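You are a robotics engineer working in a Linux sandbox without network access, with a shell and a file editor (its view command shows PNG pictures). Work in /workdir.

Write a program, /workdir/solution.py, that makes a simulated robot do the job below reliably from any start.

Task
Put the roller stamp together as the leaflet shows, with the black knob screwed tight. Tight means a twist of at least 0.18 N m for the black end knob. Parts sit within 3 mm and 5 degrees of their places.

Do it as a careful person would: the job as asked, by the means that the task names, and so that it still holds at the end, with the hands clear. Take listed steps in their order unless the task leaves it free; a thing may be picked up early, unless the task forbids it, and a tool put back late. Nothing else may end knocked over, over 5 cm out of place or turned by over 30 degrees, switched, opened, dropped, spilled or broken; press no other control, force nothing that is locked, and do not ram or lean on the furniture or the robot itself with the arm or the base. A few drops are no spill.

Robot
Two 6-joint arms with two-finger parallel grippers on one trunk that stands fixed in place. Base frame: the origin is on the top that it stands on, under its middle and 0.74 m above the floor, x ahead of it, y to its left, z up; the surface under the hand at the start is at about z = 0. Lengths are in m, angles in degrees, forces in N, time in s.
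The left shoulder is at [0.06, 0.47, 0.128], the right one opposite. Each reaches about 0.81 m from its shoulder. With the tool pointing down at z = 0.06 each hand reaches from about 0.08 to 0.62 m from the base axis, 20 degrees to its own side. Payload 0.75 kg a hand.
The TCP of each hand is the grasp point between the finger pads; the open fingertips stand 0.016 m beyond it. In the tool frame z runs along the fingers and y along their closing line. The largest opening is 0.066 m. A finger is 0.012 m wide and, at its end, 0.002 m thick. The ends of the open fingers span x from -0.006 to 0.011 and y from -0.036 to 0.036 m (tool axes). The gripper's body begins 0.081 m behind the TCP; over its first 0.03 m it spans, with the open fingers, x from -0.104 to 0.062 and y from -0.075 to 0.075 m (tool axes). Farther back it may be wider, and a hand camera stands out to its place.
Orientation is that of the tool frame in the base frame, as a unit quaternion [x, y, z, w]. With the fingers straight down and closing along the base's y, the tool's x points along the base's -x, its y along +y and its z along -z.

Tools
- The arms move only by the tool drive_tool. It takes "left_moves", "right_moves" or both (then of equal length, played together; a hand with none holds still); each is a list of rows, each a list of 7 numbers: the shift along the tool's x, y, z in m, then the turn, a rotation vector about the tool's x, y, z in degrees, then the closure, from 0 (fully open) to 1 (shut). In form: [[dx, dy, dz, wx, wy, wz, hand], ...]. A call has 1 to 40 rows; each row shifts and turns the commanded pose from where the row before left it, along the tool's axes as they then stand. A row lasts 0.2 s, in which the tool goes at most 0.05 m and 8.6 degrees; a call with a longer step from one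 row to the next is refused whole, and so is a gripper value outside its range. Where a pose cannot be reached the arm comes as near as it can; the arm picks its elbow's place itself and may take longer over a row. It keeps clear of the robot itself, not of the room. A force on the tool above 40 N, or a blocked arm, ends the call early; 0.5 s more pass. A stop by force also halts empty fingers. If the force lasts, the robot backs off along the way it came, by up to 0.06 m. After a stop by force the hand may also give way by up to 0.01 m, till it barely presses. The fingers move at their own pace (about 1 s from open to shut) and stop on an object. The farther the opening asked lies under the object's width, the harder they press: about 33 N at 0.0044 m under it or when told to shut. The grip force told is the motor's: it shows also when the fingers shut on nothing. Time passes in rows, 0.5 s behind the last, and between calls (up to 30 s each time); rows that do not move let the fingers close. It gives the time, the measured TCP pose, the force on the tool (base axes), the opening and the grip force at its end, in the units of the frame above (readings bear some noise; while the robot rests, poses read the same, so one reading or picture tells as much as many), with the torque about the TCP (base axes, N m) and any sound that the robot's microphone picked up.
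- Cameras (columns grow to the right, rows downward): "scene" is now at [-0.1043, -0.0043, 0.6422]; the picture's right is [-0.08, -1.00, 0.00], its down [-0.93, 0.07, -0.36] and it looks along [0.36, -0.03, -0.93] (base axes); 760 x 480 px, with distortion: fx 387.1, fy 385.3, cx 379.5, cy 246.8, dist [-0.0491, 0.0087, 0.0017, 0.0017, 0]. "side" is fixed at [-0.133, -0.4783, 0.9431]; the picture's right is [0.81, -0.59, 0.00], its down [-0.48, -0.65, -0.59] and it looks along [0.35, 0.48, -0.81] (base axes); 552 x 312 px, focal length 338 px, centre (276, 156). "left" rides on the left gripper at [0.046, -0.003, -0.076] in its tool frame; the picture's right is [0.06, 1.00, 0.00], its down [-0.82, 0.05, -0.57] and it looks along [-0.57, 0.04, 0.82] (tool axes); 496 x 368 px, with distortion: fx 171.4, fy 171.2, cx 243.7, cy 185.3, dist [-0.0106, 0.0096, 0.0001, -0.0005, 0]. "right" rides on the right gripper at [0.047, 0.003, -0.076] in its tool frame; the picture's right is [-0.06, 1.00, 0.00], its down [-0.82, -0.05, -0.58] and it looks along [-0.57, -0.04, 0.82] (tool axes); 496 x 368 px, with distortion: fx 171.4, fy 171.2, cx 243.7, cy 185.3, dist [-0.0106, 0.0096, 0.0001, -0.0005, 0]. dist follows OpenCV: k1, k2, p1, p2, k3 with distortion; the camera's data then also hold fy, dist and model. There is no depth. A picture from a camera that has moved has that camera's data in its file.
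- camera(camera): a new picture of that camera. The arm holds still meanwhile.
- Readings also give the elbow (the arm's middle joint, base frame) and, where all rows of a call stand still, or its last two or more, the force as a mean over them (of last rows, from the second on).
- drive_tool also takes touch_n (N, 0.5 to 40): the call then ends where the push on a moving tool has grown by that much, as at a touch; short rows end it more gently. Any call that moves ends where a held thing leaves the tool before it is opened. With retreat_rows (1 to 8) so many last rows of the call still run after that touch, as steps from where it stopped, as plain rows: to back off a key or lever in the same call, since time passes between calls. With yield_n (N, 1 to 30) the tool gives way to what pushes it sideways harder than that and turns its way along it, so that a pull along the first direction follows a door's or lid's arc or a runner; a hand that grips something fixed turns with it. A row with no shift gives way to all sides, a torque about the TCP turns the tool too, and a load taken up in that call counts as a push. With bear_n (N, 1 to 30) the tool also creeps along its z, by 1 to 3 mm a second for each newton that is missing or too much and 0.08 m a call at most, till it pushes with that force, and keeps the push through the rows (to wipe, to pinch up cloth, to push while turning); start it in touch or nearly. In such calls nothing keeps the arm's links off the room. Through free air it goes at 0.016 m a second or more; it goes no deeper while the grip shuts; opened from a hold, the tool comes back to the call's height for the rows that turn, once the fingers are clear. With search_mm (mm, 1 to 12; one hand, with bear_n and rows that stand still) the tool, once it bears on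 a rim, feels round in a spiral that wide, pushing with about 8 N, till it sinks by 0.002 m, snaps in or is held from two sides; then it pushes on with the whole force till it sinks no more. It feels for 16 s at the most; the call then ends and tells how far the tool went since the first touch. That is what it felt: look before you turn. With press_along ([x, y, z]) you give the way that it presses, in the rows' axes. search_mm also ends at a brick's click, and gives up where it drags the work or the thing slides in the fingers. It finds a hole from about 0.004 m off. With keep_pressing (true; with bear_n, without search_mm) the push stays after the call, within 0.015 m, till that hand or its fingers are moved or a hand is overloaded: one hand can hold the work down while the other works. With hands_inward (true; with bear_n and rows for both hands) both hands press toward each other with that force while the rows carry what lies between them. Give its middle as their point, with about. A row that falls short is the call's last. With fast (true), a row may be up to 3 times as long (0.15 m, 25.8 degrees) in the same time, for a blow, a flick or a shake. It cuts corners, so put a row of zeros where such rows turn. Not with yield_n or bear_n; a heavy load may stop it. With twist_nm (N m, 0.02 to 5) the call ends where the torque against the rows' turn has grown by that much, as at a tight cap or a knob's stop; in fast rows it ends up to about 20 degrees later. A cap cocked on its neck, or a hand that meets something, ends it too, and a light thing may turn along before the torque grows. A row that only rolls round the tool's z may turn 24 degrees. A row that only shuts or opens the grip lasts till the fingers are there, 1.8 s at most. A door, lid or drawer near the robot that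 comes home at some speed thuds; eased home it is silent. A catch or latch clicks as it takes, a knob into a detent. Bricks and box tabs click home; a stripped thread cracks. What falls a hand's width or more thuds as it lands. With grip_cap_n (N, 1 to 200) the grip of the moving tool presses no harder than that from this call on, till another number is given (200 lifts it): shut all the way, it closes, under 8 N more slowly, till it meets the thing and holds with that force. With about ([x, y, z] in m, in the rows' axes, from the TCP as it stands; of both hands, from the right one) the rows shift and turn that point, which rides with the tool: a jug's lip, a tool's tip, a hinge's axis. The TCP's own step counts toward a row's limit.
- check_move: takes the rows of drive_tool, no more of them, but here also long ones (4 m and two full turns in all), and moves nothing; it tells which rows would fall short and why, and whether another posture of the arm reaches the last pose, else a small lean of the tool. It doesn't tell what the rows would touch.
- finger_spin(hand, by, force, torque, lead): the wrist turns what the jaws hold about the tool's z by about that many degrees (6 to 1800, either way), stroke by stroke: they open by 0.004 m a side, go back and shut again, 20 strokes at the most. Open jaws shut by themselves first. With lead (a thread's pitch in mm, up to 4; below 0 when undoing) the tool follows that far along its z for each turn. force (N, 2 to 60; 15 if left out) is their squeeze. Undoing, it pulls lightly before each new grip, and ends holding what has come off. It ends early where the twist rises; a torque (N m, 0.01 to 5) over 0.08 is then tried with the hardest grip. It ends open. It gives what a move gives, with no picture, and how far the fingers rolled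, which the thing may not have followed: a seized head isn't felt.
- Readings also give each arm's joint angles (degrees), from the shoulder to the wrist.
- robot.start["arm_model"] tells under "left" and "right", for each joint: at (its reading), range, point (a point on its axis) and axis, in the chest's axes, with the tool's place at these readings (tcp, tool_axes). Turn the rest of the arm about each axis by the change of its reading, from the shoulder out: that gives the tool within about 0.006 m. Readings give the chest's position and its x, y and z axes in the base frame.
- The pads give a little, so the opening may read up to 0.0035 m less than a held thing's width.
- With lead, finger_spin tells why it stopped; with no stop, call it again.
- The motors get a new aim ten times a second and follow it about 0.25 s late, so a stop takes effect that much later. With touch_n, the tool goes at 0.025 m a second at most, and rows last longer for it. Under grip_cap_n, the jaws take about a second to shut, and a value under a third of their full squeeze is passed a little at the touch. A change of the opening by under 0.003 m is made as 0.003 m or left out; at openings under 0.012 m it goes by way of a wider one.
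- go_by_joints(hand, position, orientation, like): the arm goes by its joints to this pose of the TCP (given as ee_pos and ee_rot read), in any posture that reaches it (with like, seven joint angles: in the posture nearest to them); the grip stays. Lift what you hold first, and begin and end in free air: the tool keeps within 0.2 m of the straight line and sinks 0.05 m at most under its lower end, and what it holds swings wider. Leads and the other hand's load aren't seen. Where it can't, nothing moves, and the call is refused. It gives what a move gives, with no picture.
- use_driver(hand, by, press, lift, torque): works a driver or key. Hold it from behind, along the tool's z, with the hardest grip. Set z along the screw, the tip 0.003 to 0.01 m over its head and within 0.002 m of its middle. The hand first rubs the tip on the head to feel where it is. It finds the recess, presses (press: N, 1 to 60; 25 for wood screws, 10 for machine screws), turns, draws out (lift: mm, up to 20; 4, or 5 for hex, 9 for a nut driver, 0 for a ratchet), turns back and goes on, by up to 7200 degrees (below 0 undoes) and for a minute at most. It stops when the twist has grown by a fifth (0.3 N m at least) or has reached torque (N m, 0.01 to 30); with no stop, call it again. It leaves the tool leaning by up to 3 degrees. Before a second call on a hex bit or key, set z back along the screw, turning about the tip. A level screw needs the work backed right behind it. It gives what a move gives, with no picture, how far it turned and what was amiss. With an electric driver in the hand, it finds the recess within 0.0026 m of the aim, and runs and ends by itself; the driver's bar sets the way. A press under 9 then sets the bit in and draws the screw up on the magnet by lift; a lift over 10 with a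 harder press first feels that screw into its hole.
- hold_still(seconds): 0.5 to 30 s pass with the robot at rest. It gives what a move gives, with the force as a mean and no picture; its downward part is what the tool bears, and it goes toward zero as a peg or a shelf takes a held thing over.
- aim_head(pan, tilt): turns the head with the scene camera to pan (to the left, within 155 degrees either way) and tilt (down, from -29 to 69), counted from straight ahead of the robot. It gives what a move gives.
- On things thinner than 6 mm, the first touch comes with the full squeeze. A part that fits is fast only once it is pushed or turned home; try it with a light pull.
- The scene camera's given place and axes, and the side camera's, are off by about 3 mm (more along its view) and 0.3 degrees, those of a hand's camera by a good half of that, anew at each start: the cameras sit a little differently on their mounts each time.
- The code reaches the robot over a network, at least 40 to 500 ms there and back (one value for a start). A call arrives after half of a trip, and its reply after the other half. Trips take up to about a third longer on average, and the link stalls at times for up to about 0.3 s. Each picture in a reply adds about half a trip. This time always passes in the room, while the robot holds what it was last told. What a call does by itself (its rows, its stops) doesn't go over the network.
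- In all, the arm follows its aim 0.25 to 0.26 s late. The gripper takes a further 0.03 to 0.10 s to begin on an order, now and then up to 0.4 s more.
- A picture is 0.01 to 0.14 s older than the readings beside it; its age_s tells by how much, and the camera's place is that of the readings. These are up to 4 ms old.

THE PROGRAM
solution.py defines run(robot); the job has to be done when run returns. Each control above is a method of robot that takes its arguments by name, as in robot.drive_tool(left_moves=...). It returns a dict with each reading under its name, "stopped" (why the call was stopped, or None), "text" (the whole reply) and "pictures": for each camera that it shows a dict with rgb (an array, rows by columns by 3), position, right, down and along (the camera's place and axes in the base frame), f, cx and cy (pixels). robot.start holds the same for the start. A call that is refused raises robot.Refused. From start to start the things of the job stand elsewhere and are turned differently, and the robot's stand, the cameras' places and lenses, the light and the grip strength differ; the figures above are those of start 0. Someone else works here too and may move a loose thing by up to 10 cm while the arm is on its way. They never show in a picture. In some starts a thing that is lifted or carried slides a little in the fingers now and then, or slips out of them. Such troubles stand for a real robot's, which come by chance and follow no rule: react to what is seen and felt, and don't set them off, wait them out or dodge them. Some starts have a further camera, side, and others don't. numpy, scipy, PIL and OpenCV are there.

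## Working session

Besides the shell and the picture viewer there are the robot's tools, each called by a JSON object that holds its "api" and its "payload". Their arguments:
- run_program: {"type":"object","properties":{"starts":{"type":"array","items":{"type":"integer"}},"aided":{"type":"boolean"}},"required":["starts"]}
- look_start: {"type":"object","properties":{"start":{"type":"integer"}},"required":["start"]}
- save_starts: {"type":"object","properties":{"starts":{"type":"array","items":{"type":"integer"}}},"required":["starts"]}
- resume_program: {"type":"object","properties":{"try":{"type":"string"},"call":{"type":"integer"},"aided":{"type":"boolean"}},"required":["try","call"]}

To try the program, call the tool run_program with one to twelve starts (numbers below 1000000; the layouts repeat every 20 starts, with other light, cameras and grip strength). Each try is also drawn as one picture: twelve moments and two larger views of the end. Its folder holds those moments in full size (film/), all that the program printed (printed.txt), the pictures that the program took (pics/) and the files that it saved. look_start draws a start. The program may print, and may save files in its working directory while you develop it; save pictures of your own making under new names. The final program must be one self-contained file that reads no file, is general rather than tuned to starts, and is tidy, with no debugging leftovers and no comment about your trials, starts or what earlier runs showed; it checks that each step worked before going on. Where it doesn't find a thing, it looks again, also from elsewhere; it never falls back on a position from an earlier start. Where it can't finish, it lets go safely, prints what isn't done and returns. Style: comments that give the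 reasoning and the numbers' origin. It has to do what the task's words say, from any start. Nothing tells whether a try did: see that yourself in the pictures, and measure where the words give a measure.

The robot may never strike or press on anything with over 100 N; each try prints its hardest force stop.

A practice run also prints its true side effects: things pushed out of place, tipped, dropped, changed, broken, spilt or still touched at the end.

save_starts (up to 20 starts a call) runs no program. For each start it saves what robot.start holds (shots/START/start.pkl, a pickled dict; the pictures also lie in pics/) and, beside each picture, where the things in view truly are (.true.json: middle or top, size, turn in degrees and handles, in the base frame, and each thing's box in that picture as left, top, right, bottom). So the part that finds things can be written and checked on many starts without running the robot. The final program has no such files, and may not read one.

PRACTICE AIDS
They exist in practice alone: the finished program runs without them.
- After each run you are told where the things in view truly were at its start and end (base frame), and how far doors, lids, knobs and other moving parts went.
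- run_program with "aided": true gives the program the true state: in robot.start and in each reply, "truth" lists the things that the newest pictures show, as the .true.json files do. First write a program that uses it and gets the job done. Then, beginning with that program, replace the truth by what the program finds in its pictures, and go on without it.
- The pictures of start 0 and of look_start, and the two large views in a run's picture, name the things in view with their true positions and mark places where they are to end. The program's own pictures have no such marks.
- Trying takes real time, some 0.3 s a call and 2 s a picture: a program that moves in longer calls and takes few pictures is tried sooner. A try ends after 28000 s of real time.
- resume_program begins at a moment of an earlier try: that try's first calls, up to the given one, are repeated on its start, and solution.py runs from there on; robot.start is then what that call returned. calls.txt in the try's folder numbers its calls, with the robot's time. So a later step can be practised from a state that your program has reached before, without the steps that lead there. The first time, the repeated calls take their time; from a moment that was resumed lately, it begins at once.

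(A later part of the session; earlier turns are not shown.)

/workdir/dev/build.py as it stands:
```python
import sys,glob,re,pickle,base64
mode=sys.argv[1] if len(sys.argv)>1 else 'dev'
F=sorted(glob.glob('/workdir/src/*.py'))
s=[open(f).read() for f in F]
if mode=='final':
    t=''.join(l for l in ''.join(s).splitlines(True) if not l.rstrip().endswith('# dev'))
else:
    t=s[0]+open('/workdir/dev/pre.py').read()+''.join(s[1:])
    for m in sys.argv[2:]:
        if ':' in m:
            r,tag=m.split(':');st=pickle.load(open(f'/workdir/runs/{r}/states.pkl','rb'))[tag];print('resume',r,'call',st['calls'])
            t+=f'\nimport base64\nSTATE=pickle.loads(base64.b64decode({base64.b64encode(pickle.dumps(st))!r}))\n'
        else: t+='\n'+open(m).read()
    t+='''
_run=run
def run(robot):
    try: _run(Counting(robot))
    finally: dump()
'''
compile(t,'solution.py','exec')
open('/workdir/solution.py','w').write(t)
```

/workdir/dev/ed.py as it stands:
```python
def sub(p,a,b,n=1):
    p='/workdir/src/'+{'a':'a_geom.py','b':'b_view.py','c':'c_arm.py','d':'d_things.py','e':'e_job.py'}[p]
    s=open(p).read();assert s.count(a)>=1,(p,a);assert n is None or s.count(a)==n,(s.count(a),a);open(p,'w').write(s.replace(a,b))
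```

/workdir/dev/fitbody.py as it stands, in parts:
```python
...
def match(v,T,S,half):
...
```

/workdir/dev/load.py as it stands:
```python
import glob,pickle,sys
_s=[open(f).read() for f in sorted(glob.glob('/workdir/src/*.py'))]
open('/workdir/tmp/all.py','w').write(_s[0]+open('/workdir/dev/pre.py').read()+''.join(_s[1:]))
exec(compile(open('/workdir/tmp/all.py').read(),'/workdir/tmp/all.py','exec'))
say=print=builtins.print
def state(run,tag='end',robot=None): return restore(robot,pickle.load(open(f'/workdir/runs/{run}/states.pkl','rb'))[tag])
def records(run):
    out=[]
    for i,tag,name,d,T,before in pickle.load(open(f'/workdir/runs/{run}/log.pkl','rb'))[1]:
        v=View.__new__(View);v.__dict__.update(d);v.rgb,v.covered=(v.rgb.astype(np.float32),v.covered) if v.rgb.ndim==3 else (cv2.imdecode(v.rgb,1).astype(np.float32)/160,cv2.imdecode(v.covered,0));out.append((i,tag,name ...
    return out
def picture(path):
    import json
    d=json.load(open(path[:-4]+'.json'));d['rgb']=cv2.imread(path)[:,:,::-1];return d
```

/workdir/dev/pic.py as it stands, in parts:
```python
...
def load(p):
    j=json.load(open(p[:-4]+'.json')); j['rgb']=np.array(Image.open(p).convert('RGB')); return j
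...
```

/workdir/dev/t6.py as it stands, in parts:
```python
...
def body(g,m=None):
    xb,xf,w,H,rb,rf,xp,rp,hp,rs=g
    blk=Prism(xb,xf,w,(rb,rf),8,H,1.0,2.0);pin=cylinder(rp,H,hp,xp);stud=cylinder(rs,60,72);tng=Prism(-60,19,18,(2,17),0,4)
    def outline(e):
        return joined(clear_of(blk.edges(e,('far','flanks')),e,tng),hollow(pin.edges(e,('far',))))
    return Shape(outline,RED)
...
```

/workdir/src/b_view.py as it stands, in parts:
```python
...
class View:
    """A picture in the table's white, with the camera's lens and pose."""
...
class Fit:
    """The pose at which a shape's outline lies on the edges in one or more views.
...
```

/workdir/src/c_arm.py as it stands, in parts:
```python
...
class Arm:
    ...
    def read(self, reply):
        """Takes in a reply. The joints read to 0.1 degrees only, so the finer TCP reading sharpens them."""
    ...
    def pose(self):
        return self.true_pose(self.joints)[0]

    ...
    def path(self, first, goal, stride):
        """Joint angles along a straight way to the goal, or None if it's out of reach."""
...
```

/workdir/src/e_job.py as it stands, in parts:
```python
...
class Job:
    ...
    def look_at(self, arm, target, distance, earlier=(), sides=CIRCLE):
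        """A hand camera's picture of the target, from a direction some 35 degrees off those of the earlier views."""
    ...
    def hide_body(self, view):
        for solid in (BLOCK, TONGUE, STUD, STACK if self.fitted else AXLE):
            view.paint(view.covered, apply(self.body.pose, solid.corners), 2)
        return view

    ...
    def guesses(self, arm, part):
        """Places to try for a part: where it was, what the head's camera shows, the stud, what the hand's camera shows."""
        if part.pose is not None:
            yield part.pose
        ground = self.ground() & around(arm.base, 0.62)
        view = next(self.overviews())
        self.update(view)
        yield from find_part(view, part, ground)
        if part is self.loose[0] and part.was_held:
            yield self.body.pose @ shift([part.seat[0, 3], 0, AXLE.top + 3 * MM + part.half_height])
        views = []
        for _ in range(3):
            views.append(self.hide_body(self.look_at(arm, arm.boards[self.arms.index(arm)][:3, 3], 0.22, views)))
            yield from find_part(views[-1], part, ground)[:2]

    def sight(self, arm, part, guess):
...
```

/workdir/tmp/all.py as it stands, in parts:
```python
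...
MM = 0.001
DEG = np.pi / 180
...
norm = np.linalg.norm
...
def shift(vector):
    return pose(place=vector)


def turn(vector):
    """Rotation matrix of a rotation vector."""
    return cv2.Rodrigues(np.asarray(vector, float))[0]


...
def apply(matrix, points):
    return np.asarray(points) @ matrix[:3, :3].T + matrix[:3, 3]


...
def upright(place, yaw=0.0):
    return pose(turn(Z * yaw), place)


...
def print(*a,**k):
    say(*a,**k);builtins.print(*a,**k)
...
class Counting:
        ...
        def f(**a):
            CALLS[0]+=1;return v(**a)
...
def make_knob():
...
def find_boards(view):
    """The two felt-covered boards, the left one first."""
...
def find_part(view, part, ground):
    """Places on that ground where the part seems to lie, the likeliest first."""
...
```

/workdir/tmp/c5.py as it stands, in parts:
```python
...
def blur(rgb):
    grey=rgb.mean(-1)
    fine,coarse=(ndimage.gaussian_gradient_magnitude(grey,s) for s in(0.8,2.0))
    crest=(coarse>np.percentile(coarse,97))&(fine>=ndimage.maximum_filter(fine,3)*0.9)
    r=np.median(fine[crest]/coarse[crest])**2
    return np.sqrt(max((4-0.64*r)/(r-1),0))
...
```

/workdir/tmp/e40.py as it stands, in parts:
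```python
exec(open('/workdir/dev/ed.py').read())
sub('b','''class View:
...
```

```bash
cd /workdir && cat > tmp/s2.py <<'EOF'
import sys
sys.path[:0]=['/workdir','/workdir/dev']
from sweep import *
rows=[]
for d in sorted(glob.glob('/workdir/shots/*'),key=lambda d:int(d.split('/')[-1])):
    st=pickle.load(open(d+'/start.pkl','rb'));T={t['name']:t for t in json.load(open(d+'/pics/000_scene.true.json'))['things']}
    b=find_boards(View(st['pictures']['scene']))
    e=[(x[:2,3]-T[n]['centre'][:2])/MM for x,n in zip(b,('wheel board','spacer board')) if n in T]
    q=[]
    for cam in('left','right'):
        v=View(st['pictures'][cam]);g=v.rgb.mean(-1)
        gx=cv2.Sobel(g,cv2.CV_32F,1,0,ksize=1)/2
        sharp=np.percentile(np.abs(gx),99.8)
        flat=cv2.blur(g,(9,9))>0.8;noise=np.median(np.abs((g-cv2.blur(g,(5,5)))[flat]))
        s=st['pictures'][cam]['rgb'][::4,::4].reshape(-1,3);top=np.median(s[s.min(1)>=np.percentile(s.min(1),80)],0)
        q+=[sharp,noise*100,top[1],top[0]/top[2]]
    rows.append([int(d.split('/')[-1]),max(map(norm,e)),norm(e[0]-e[-1]),*q,st['pictures']['scene']['f'],st['pictures']['left']['f']])
A=np.array(rows);np.save('tmp/A.npy',A)
for i,n in enumerate(['scene err','rel err','Lsharp','Lnoise','Llevel','Lcast','Rsharp','Rnoise','Rlevel','Rcast','f','fh'],1):
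    o=np.argsort(A[:,i]);print(n,'median %.2f'%np.median(A[:,i]),'low',[(int(A[k,0]),round(float(A[k,i]),2)) for k in o[:3]],'high',[(int(A[k,0]),round(float(A[k,i]),2)) for k in o[-4:]])
EOF
python tmp/s2.py; for d in 038_start4000 038_start4063 038_start4168; do echo == $d; ls runs/$d/pics | grep scene.png | sort -n | tr '\n' ' '; done
```

```text
scene err median 5.18 low [(7039, 1.3), (7065, 1.32), (7093, 1.54)] high [(7098, 10.51), (7087, 10.75), (7057, 13.7), (7040, 14.67)]
rel err median 2.66 low [(14, 0.0), (7034, 0.0), (7074, 0.0)] high [(7029, 6.51), (7073, 7.56), (7079, 8.08), (9, 10.34)]
Lsharp median 0.29 low [(7020, 0.19), (7037, 0.19), (7014, 0.2)] high [(7001, 0.41), (7095, 0.43), (7000, 0.46), (7081, 0.47)]
Lnoise median 0.48 low [(13, 0.22), (7052, 0.22), (7035, 0.24)] high [(7049, 0.99), (7064, 1.04), (7046, 1.04), (7029, 1.23)]
Llevel median 168.00 low [(7059, 126.0), (7085, 128.0), (6, 130.0)] high [(12, 215.0), (7044, 224.0), (7073, 226.0), (7001, 228.0)]
Lcast median 1.10 low [(7003, 1.0), (7074, 1.0), (7012, 1.01)] high [(7066, 1.2), (3, 1.2), (7078, 1.22), (7022, 1.3)]
Rsharp median 0.28 low [(7034, 0.18), (7031, 0.2), (7023, 0.21)] high [(7020, 0.39), (7017, 0.39), (7064, 0.4), (7016, 0.41)]
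Rnoise median 0.56 low [(7069, 0.25), (7096, 0.25), (9, 0.27)] high [(7014, 1.11), (7072, 1.18), (7015, 1.2), (7037, 1.2)]
Rlevel median 162.00 low [(8, 124.0), (7074, 124.0), (7009, 128.0)] high [(7034, 202.0), (7099, 203.0), (7044, 204.0), (7035, 218.0)]
Rcast median 1.10 low [(7069, 0.96), (7010, 0.98), (7099, 0.98)] high [(7026, 1.2), (7062, 1.23), (9, 1.24), (7034, 1.28)]
f median 382.20 low [(7009, 324.4), (7056, 325.0), (8, 327.0)] high [(7036, 432.3), (7008, 432.7), (7017, 432.8), (7095, 433.5)]
fh median 171.40 low [(0, 171.4), (1, 171.4), (2, 171.4)] high [(7096, 171.4), (7097, 171.4), (7098, 171.4), (7099, 171.4)]
== 038_start4000
000_scene.png 004_scene.png 517_scene.png == 038_start4063
000_scene.png 004_scene.png 489_scene.png == 038_start4168
000_scene.png 004_scene.png 394_scene.png 421_scene.png 423_scene.png 461_scene.png 474_scene.png 476_scene.png 556_scene.png 612_scene.png 
```

```bash
cd /workdir && cat > dev/seq.py <<'EOF'
import sys,re,glob,cv2,numpy as np
d,a,b=sys.argv[1],int(sys.argv[2]),int(sys.argv[3])
F=sorted((int(re.match(r'\d+',p.split('/')[-1]).group()),p) for p in glob.glob(f'/workdir/runs/{d}/pics/*.png'))
ims=[]
for n,p in F:
    if a<=n<=b:
        im=cv2.imread(p);im=im[80:380,180:580] if 'scene' in p else cv2.resize(im,(400,300),interpolation=cv2.INTER_AREA)
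        im=im.copy();cv2.putText(im,p.split('/')[-1],(4,16),0,0.5,(0,255,255),1);ims.append(im)
while len(ims)%4: ims.append(0*ims[0])
cv2.imwrite(sys.argv[4] if len(sys.argv)>4 else '/workdir/tmp/a.png',np.vstack([np.hstack(ims[i:i+4]) for i in range(0,len(ims),4)]))
EOF
python dev/seq.py 038_start4000 492 522 tmp/a.png; python dev/seq.py 038_start4063 455 497 tmp/b.png
```

```text
(no output)
```

View /workdir/tmp/a.png

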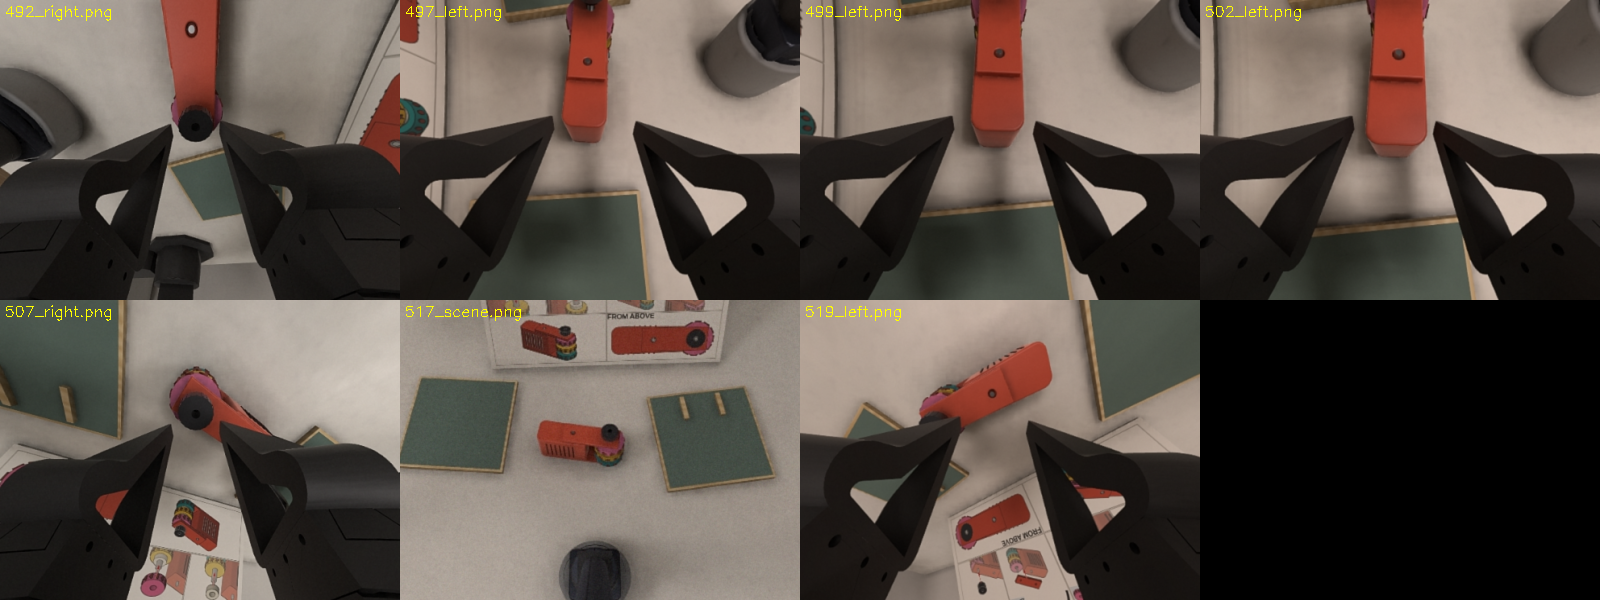

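View /workdir/tmp/b.png

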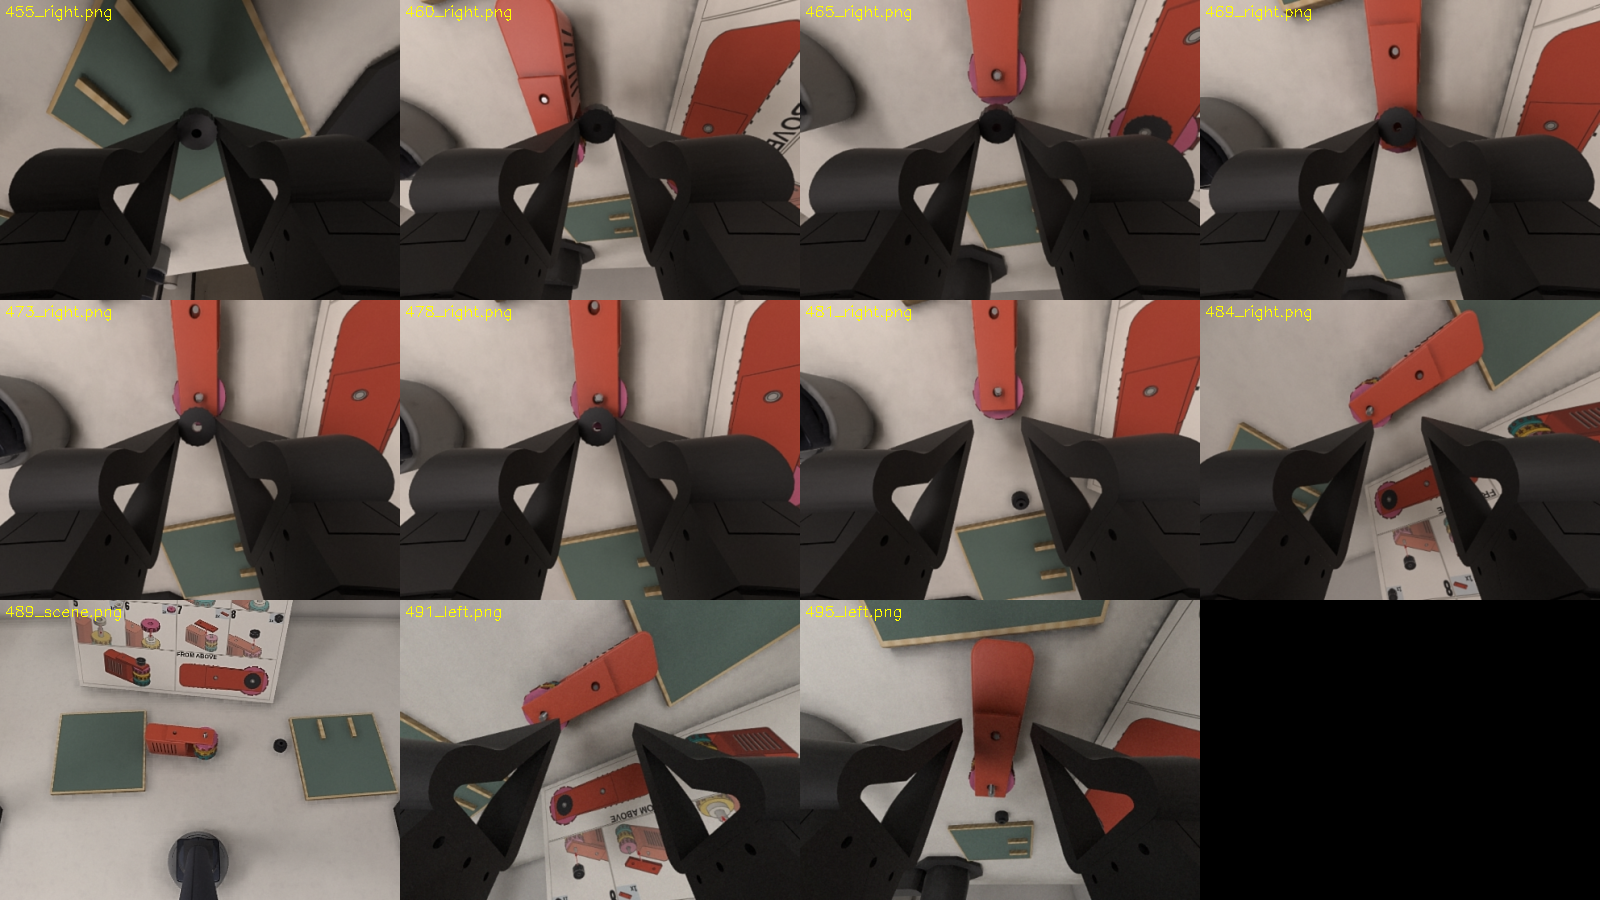

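```bash
cd /workdir && sed -n '/def measure_knob/,/def grip_knob/p' src/e_job.py; tag=$(sed -n '/def measure_knob/,/def grip_knob/p' src/e_job.py | grep -o 'show("[a-z ]*"' | cut -d'"' -f2); echo tag=$tag; for f in runs/03[345]_start*/say.txt; do echo -n "${f:5:13} "; grep -m1 "\] $tag " $f | sed -E 's/.*score ([0-9.]+).*\| err (\[[^]]*\]).*moved (\[ *[^ ]+ +[^ ]+ +[^ ]+).*/\1 err \2 moved \3/'; echo; done | grep -v '^$'
```

```text
    def measure_knob(self, arm):
        """Refits the knob on the stud. The strokes make the stamp creep, now and then by several millimetres."""
        view = arm.look()
        fit = max((Fit([view], self.knob, self.knob.pose, [spread, spread, MM, DEG, DEG, DEG], reaches)
                   for spread, reaches in ((1.5 * MM, (5, 3, 2, 1.5)), (6 * MM, (16, 12, 8, 5, 3, 2, 1.5)))),
                  key=lambda fit: fit.score)
        show("knob", view, self.knob, fit, self.knob.pose)  # dev
        if fit.score < 0.8 * SURE:
            raise Trouble("the knob isn't on the stud")
        self.knob.pose = upright(fit.pose[:3, 3])

    def grip_knob(self, arm):
tag=knob
033_start20/s 0.60 err [-4.28 -0.35  0.86] moved [-0.49 -3.4   0.53
033_start21/s 0.58 err [-1.41 -1.71  0.81] moved [-1.45 -2.96  0.38
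033_start24/s 0.61 err [ 1.59  1.24 -0.98] moved [ 0.42  0.48  1.07
033_start25/s 0.53 err [ 4.61 -0.76  0.33] moved [ 1.72 -1.62  0.98
033_start26/s 0.59 err [-2.22  0.31  0.44] moved [-0.61 -2.44  0.31
033_start29/s 0.55 err [ 3.05 -0.24 -0.54] moved [ 1.99 -2.59  0.23
033_start31/s 0.65 err [7.01 0.63 0.59] moved [ 4.09 -0.8   0.42
033_start34/s 0.63 err [-0.56 -1.81  0.06] moved [-1.2  -1.71  0.38
033_start37/s 0.65 err [-0.27 -1.9   0.73] moved [-0.7  -3.61  0.52
033_start38/s 0.63 err [-3.76  1.79 -0.18] moved [-0.48 -0.41  0.5
033_start39/s 0.66 err [ 1.88 -1.46  0.94] moved [ 1.43 -5.34  0.45
034_start23/s 0.64 err [-5.81 -3.68  0.86] moved [-3.53 -6.41  0.38
034_start27/s 0.65 err [ 2.58  1.17 -1.03] moved [ 6.46 -2.55  0.34
034_start31/s 0.66 err [ 8.11  1.1  -0.01] moved [ 4.63 -1.87  0.53
034_start36/s 0.64 err [-2.46 -1.43  1.  ] moved [-3.14 -0.43  0.48
034_start41/s 0.62 err [-1.64  0.19 -0.38] moved [-2.27 -5.02  0.59
034_start42/s 0.62 err [ 0.34 -0.37 -0.15] moved [ 0.52  1.49  0.25
034_start48/s 0.64 err [-0.02 -3.8   0.85] moved [-0.34 -6.31  0.48
034_start50/s 0.60 err [ 5.79  2.32 -1.15] moved [ 0.83  1.23  0.61
034_start52/s 0.60 err [ 2.93  0.08 -0.04] moved [ 0.47 -1.58  0.54
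034_start53/s 0.65 err [-0.02  1.51 -0.74] moved [ 5.15  2.48  0.7
034_start55/s 0.61 err [ 0.23 -1.52  0.03] moved [ 4.29 -3.12  0.31
035_start100/ 0.63 err [-1.96  1.25  0.92] moved [-6.18 -2.59  0.31
035_start104/ 0.65 err [ 0.68  1.34 -0.57] moved [ 2.56  1.23  0.89
035_start105/ 0.63 err [4.65 0.5  0.16] moved [ 3.23 -3.88  0.71
035_start106/ 0.58 err [-0.11 -0.22 -0.58] moved [-0.84 -1.84  0.63
035_start107/ 0.66 err [ 2.44 -0.22  0.91] moved [ 3.71 -0.1   0.47
035_start109/ 0.57 err [ 2.24 -1.59  0.19] moved [ 4.05 -2.72  0.23
035_start114/ 0.63 err [-0.96 -2.8   0.28] moved [-1.53  1.58  0.33
035_start117/ 0.62 err [-0.37  0.53 -0.01] moved [ 1.48 -3.84  0.5
035_start118/ 0.59 err [-0.76  1.12 -0.69] moved [ 0.3  -2.48  0.63
035_start119/ 0.67 err [ 4.16 -1.48  0.67] moved [ 0.63 -5.13  0.59
035_start50/s 0.59 err [ 5.91  1.82 -1.52] moved [-0.89  1.6   0.58
035_start53/s 0.63 err [-0.25  0.96 -0.4 ] moved [ 4.64  2.23  0.58
```

```bash
cd /workdir && python dev/seq.py 038_start4168 388 480 tmp/a.png; python -c "
import cv2;im=cv2.imread('/workdir/tmp/a.png');print(im.shape)"
```

```text
(2400, 1600, 3)
```

View /workdir/tmp/a.png

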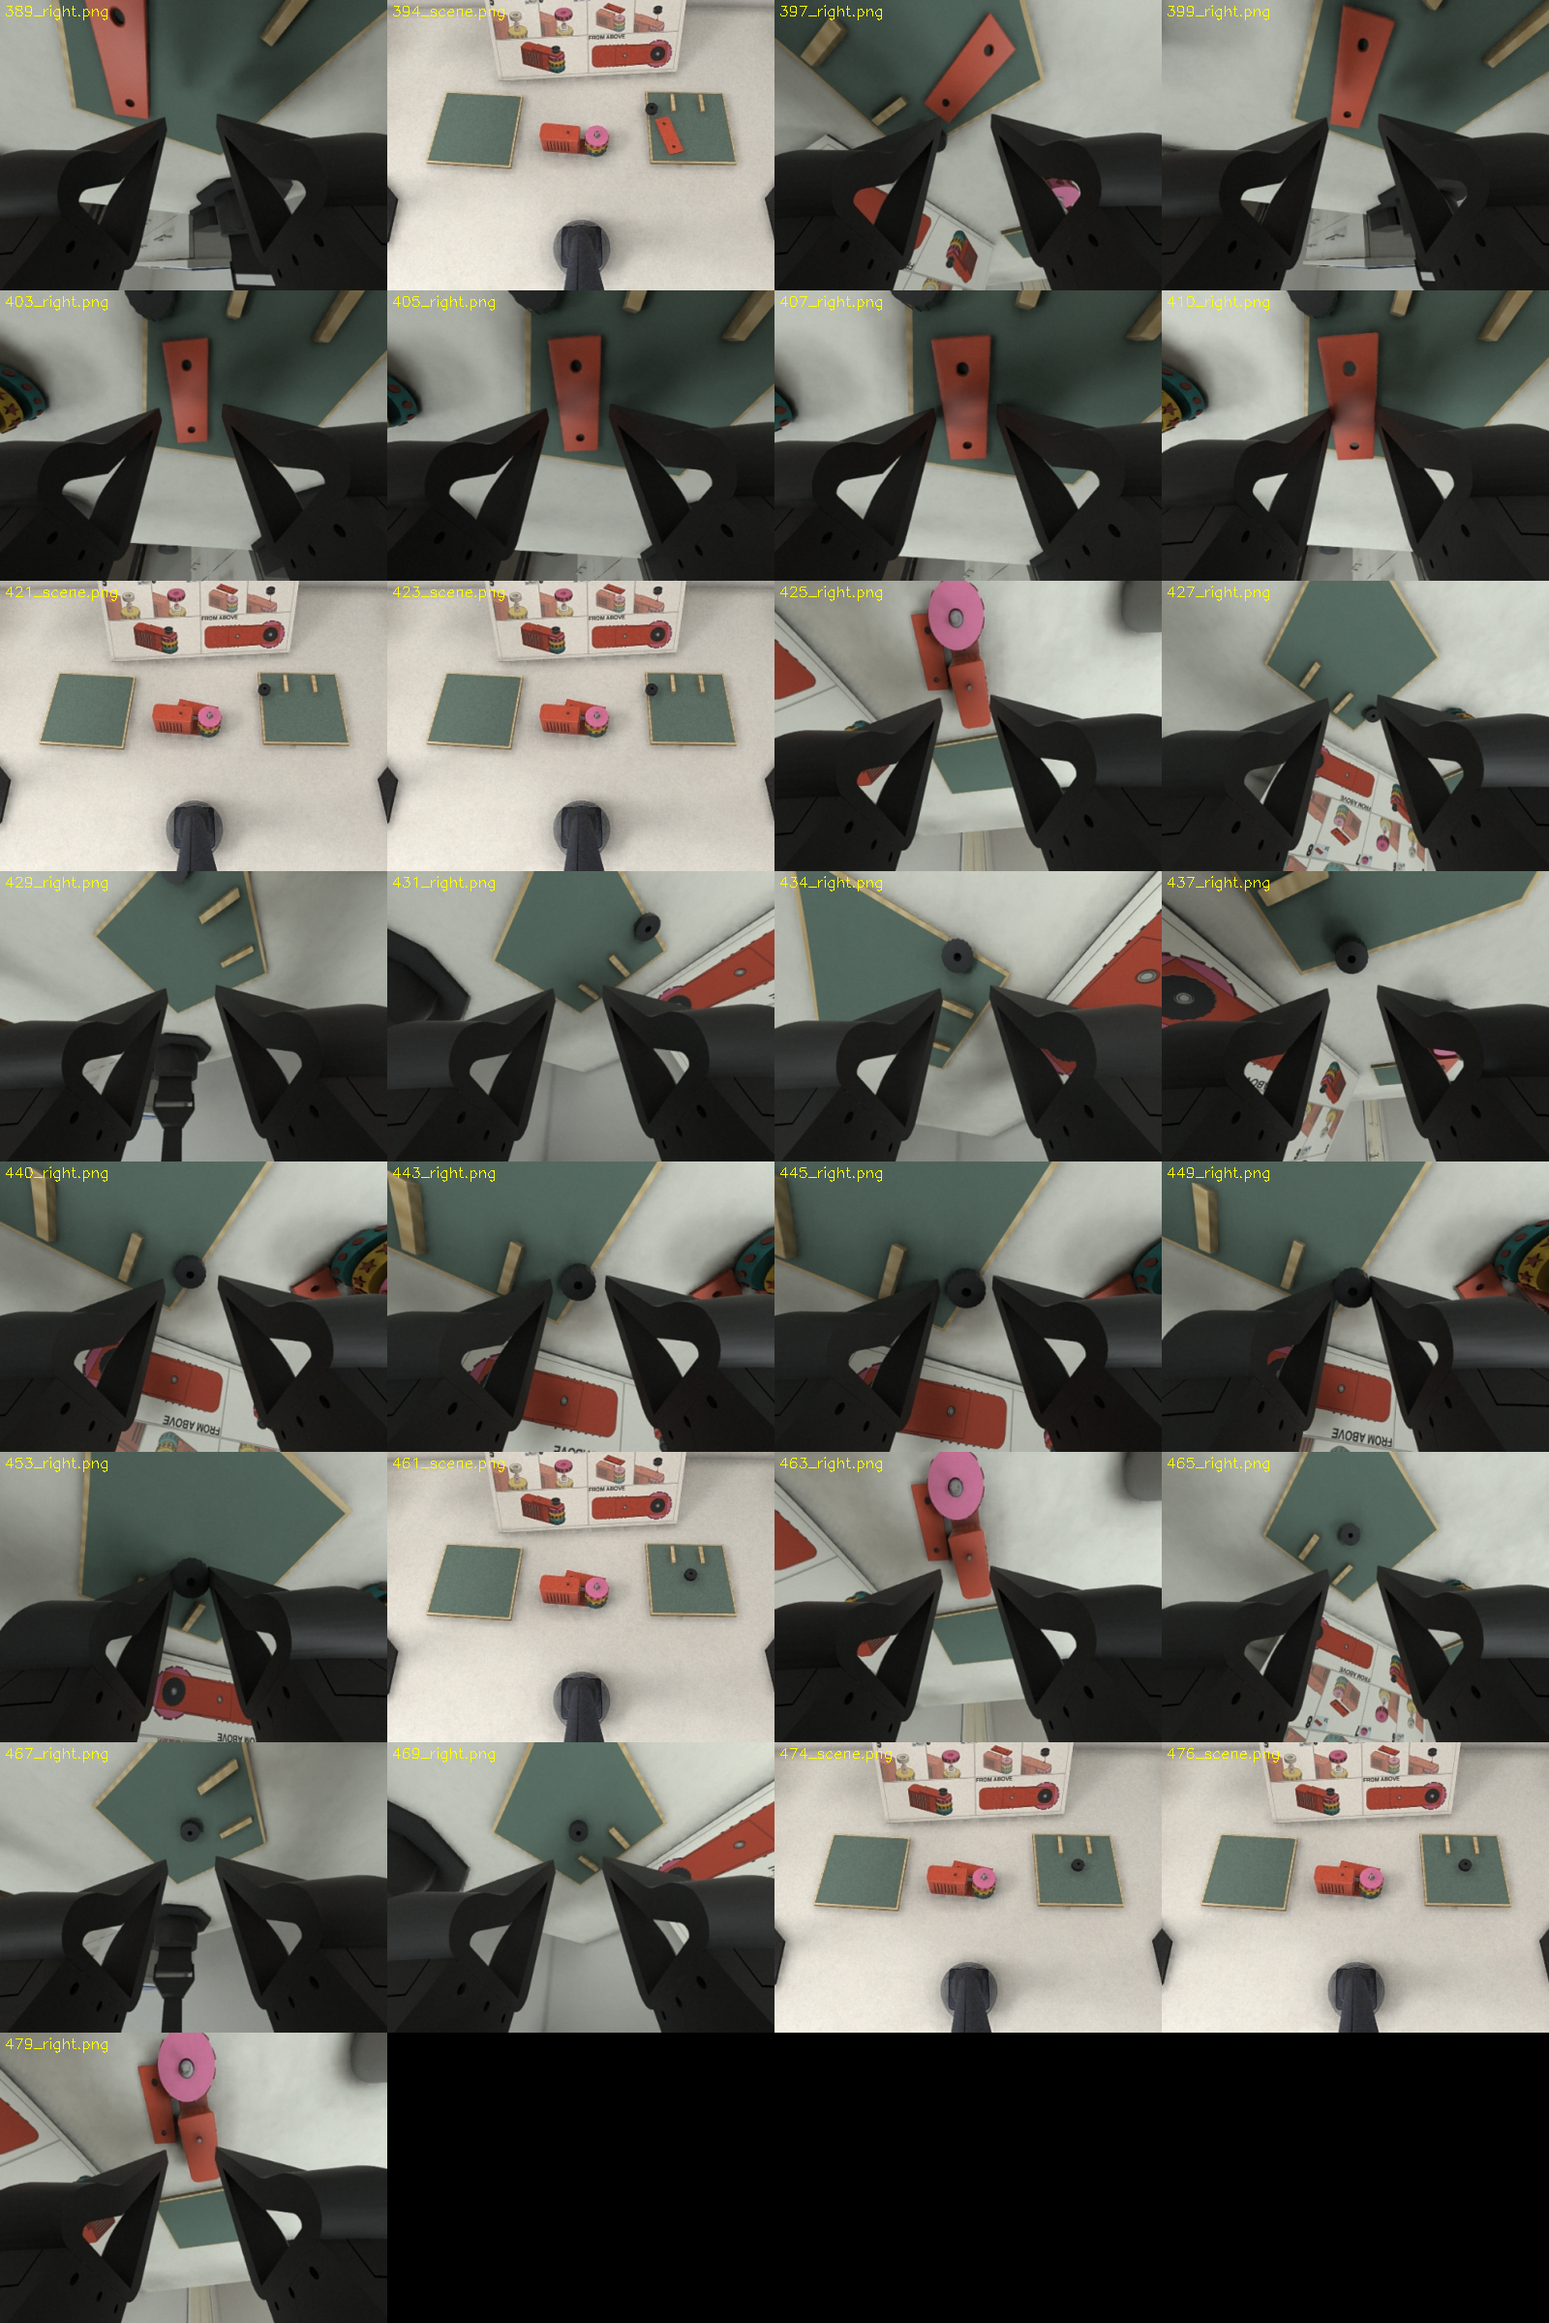

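```bash
cd /workdir && cat > tmp/e41.py <<'EOF'
exec(open('/workdir/dev/ed.py').read())
sub('e','''        views = []
        for _ in range(3):
            views.append(self.hide_body(self.look_at(arm, arm.boards[self.arms.index(arm)][:3, 3], 0.22, views)))
            yield from find_part(views[-1], part, ground)[:2]
''','''        # What slips out over the body can land behind it, hidden from the head.
        board = arm.boards[self.arms.index(arm)][:3, 3]
        behind = apply(self.body.pose, X * -45 * MM) + X * 45 * MM
        for target in (behind, board) if part.was_held else (board, behind):
            views = []
            with contextlib.suppress(Blocked):
                for _ in range(3):
                    views.append(self.hide_body(self.look_at(arm, target, 0.22, views)))
                    yield from find_part(views[-1], part, ground)[:2]
''')
sub('e','''        fit = max((Fit([view], self.knob, self.knob.pose, [spread, spread, MM, DEG, DEG, DEG], reaches)
                   for spread, reaches in ((1.5 * MM, (5, 3, 2, 1.5)), (6 * MM, (16, 12, 8, 5, 3, 2, 1.5)))),
                  key=lambda fit: fit.score)
''','''        fits = [Fit([view], self.knob, self.knob.pose, [1.5 * MM, 1.5 * MM, MM] + [DEG] * 3, (5, 3, 2, 1.5))]
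        fits += [Fit([view], self.knob, self.knob.pose, [6 * MM, 6 * MM, MM] + [DEG] * 3, (16, 12, 8, 5, 3, 2, 1.5),
                     shift(way * 8 * MM) @ self.knob.pose) for way in (0 * X, X, -X, Y, -Y)]
        fit = max(fits, key=lambda fit: fit.score)
''')
EOF
python tmp/e41.py; cat > tmp/k9.py <<'EOF'
exec(open('/workdir/dev/load.py').read())
knob=make_knob();rng=np.random.default_rng(0);res={}
def old(view,P): return max((Fit([view],knob,P,[s,s,MM,DEG,DEG,DEG],r) for s,r in((1.5*MM,(5,3,2,1.5)),(6*MM,(16,12,8,5,3,2,1.5)))),key=lambda f:f.score)
def new(view,P):
    fits=[Fit([view],knob,P,[1.5*MM,1.5*MM,MM]+[DEG]*3,(5,3,2,1.5))]+[Fit([view],knob,P,[6*MM,6*MM,MM]+[DEG]*3,(16,12,8,5,3,2,1.5),shift(w*8*MM)@P) for w in(0*X,X,-X,Y,-Y)]
    return max(fits,key=lambda f:f.score)
for d in sorted(glob.glob('/workdir/runs/035_start*'))[:8]:
    R=[r for r in records(d.split('/')[-1]) if r[1]=='knob']
    for kind,rs,offs in(('first',R[:1],(6,8,10,12,14)),('stroke',R[1::3],(0,))):
        for i,tag,name,v,T,before in rs:
            for off in offs:
                for a in np.arange(4)*np.pi/2+0.7 if off else [0]:
                    P=shift(turn(Z*a)@X*off*MM)@upright(T[:3,3]) if off else before
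                    for n,f in(('old',old),('new',new)):
                        t=time.time();fit=f(v,P);e=norm(fit.pose[:2,3]-T[:2,3])/MM
                        res.setdefault((kind,off,n),[]).append((e<1 and fit.score>0.2,e>=1 and fit.score>0.2,time.time()-t))
for k,v in res.items(): print(k,len(v),np.mean(v,0))
EOF
python tmp/k9.py
```

```text
('first', 6, 'old') 32 [1.   0.   0.02]
('first', 6, 'new') 32 [1.   0.   0.08]
('first', 8, 'old') 32 [0.97 0.03 0.02]
('first', 8, 'new') 32 [1.   0.   0.08]
('first', 10, 'old') 32 [0.25 0.09 0.02]
('first', 10, 'new') 32 [1.   0.   0.08]
('first', 12, 'old') 32 [0.   0.22 0.02]
('first', 12, 'new') 32 [0.84 0.06 0.08]
('first', 14, 'old') 32 [0.   0.25 0.02]
('first', 14, 'new') 32 [0.06 0.41 0.08]
('stroke', 0, 'old') 64 [1.   0.   0.02]
('stroke', 0, 'new') 64 [1.   0.   0.08]
```

```bash
cd /workdir && python dev/build.py final && python tmp/unused.py; awk 'length>125' solution.py | wc -l; wc -l solution.py
```

```text
unused def run
undefined []
0
1850 solution.py
```

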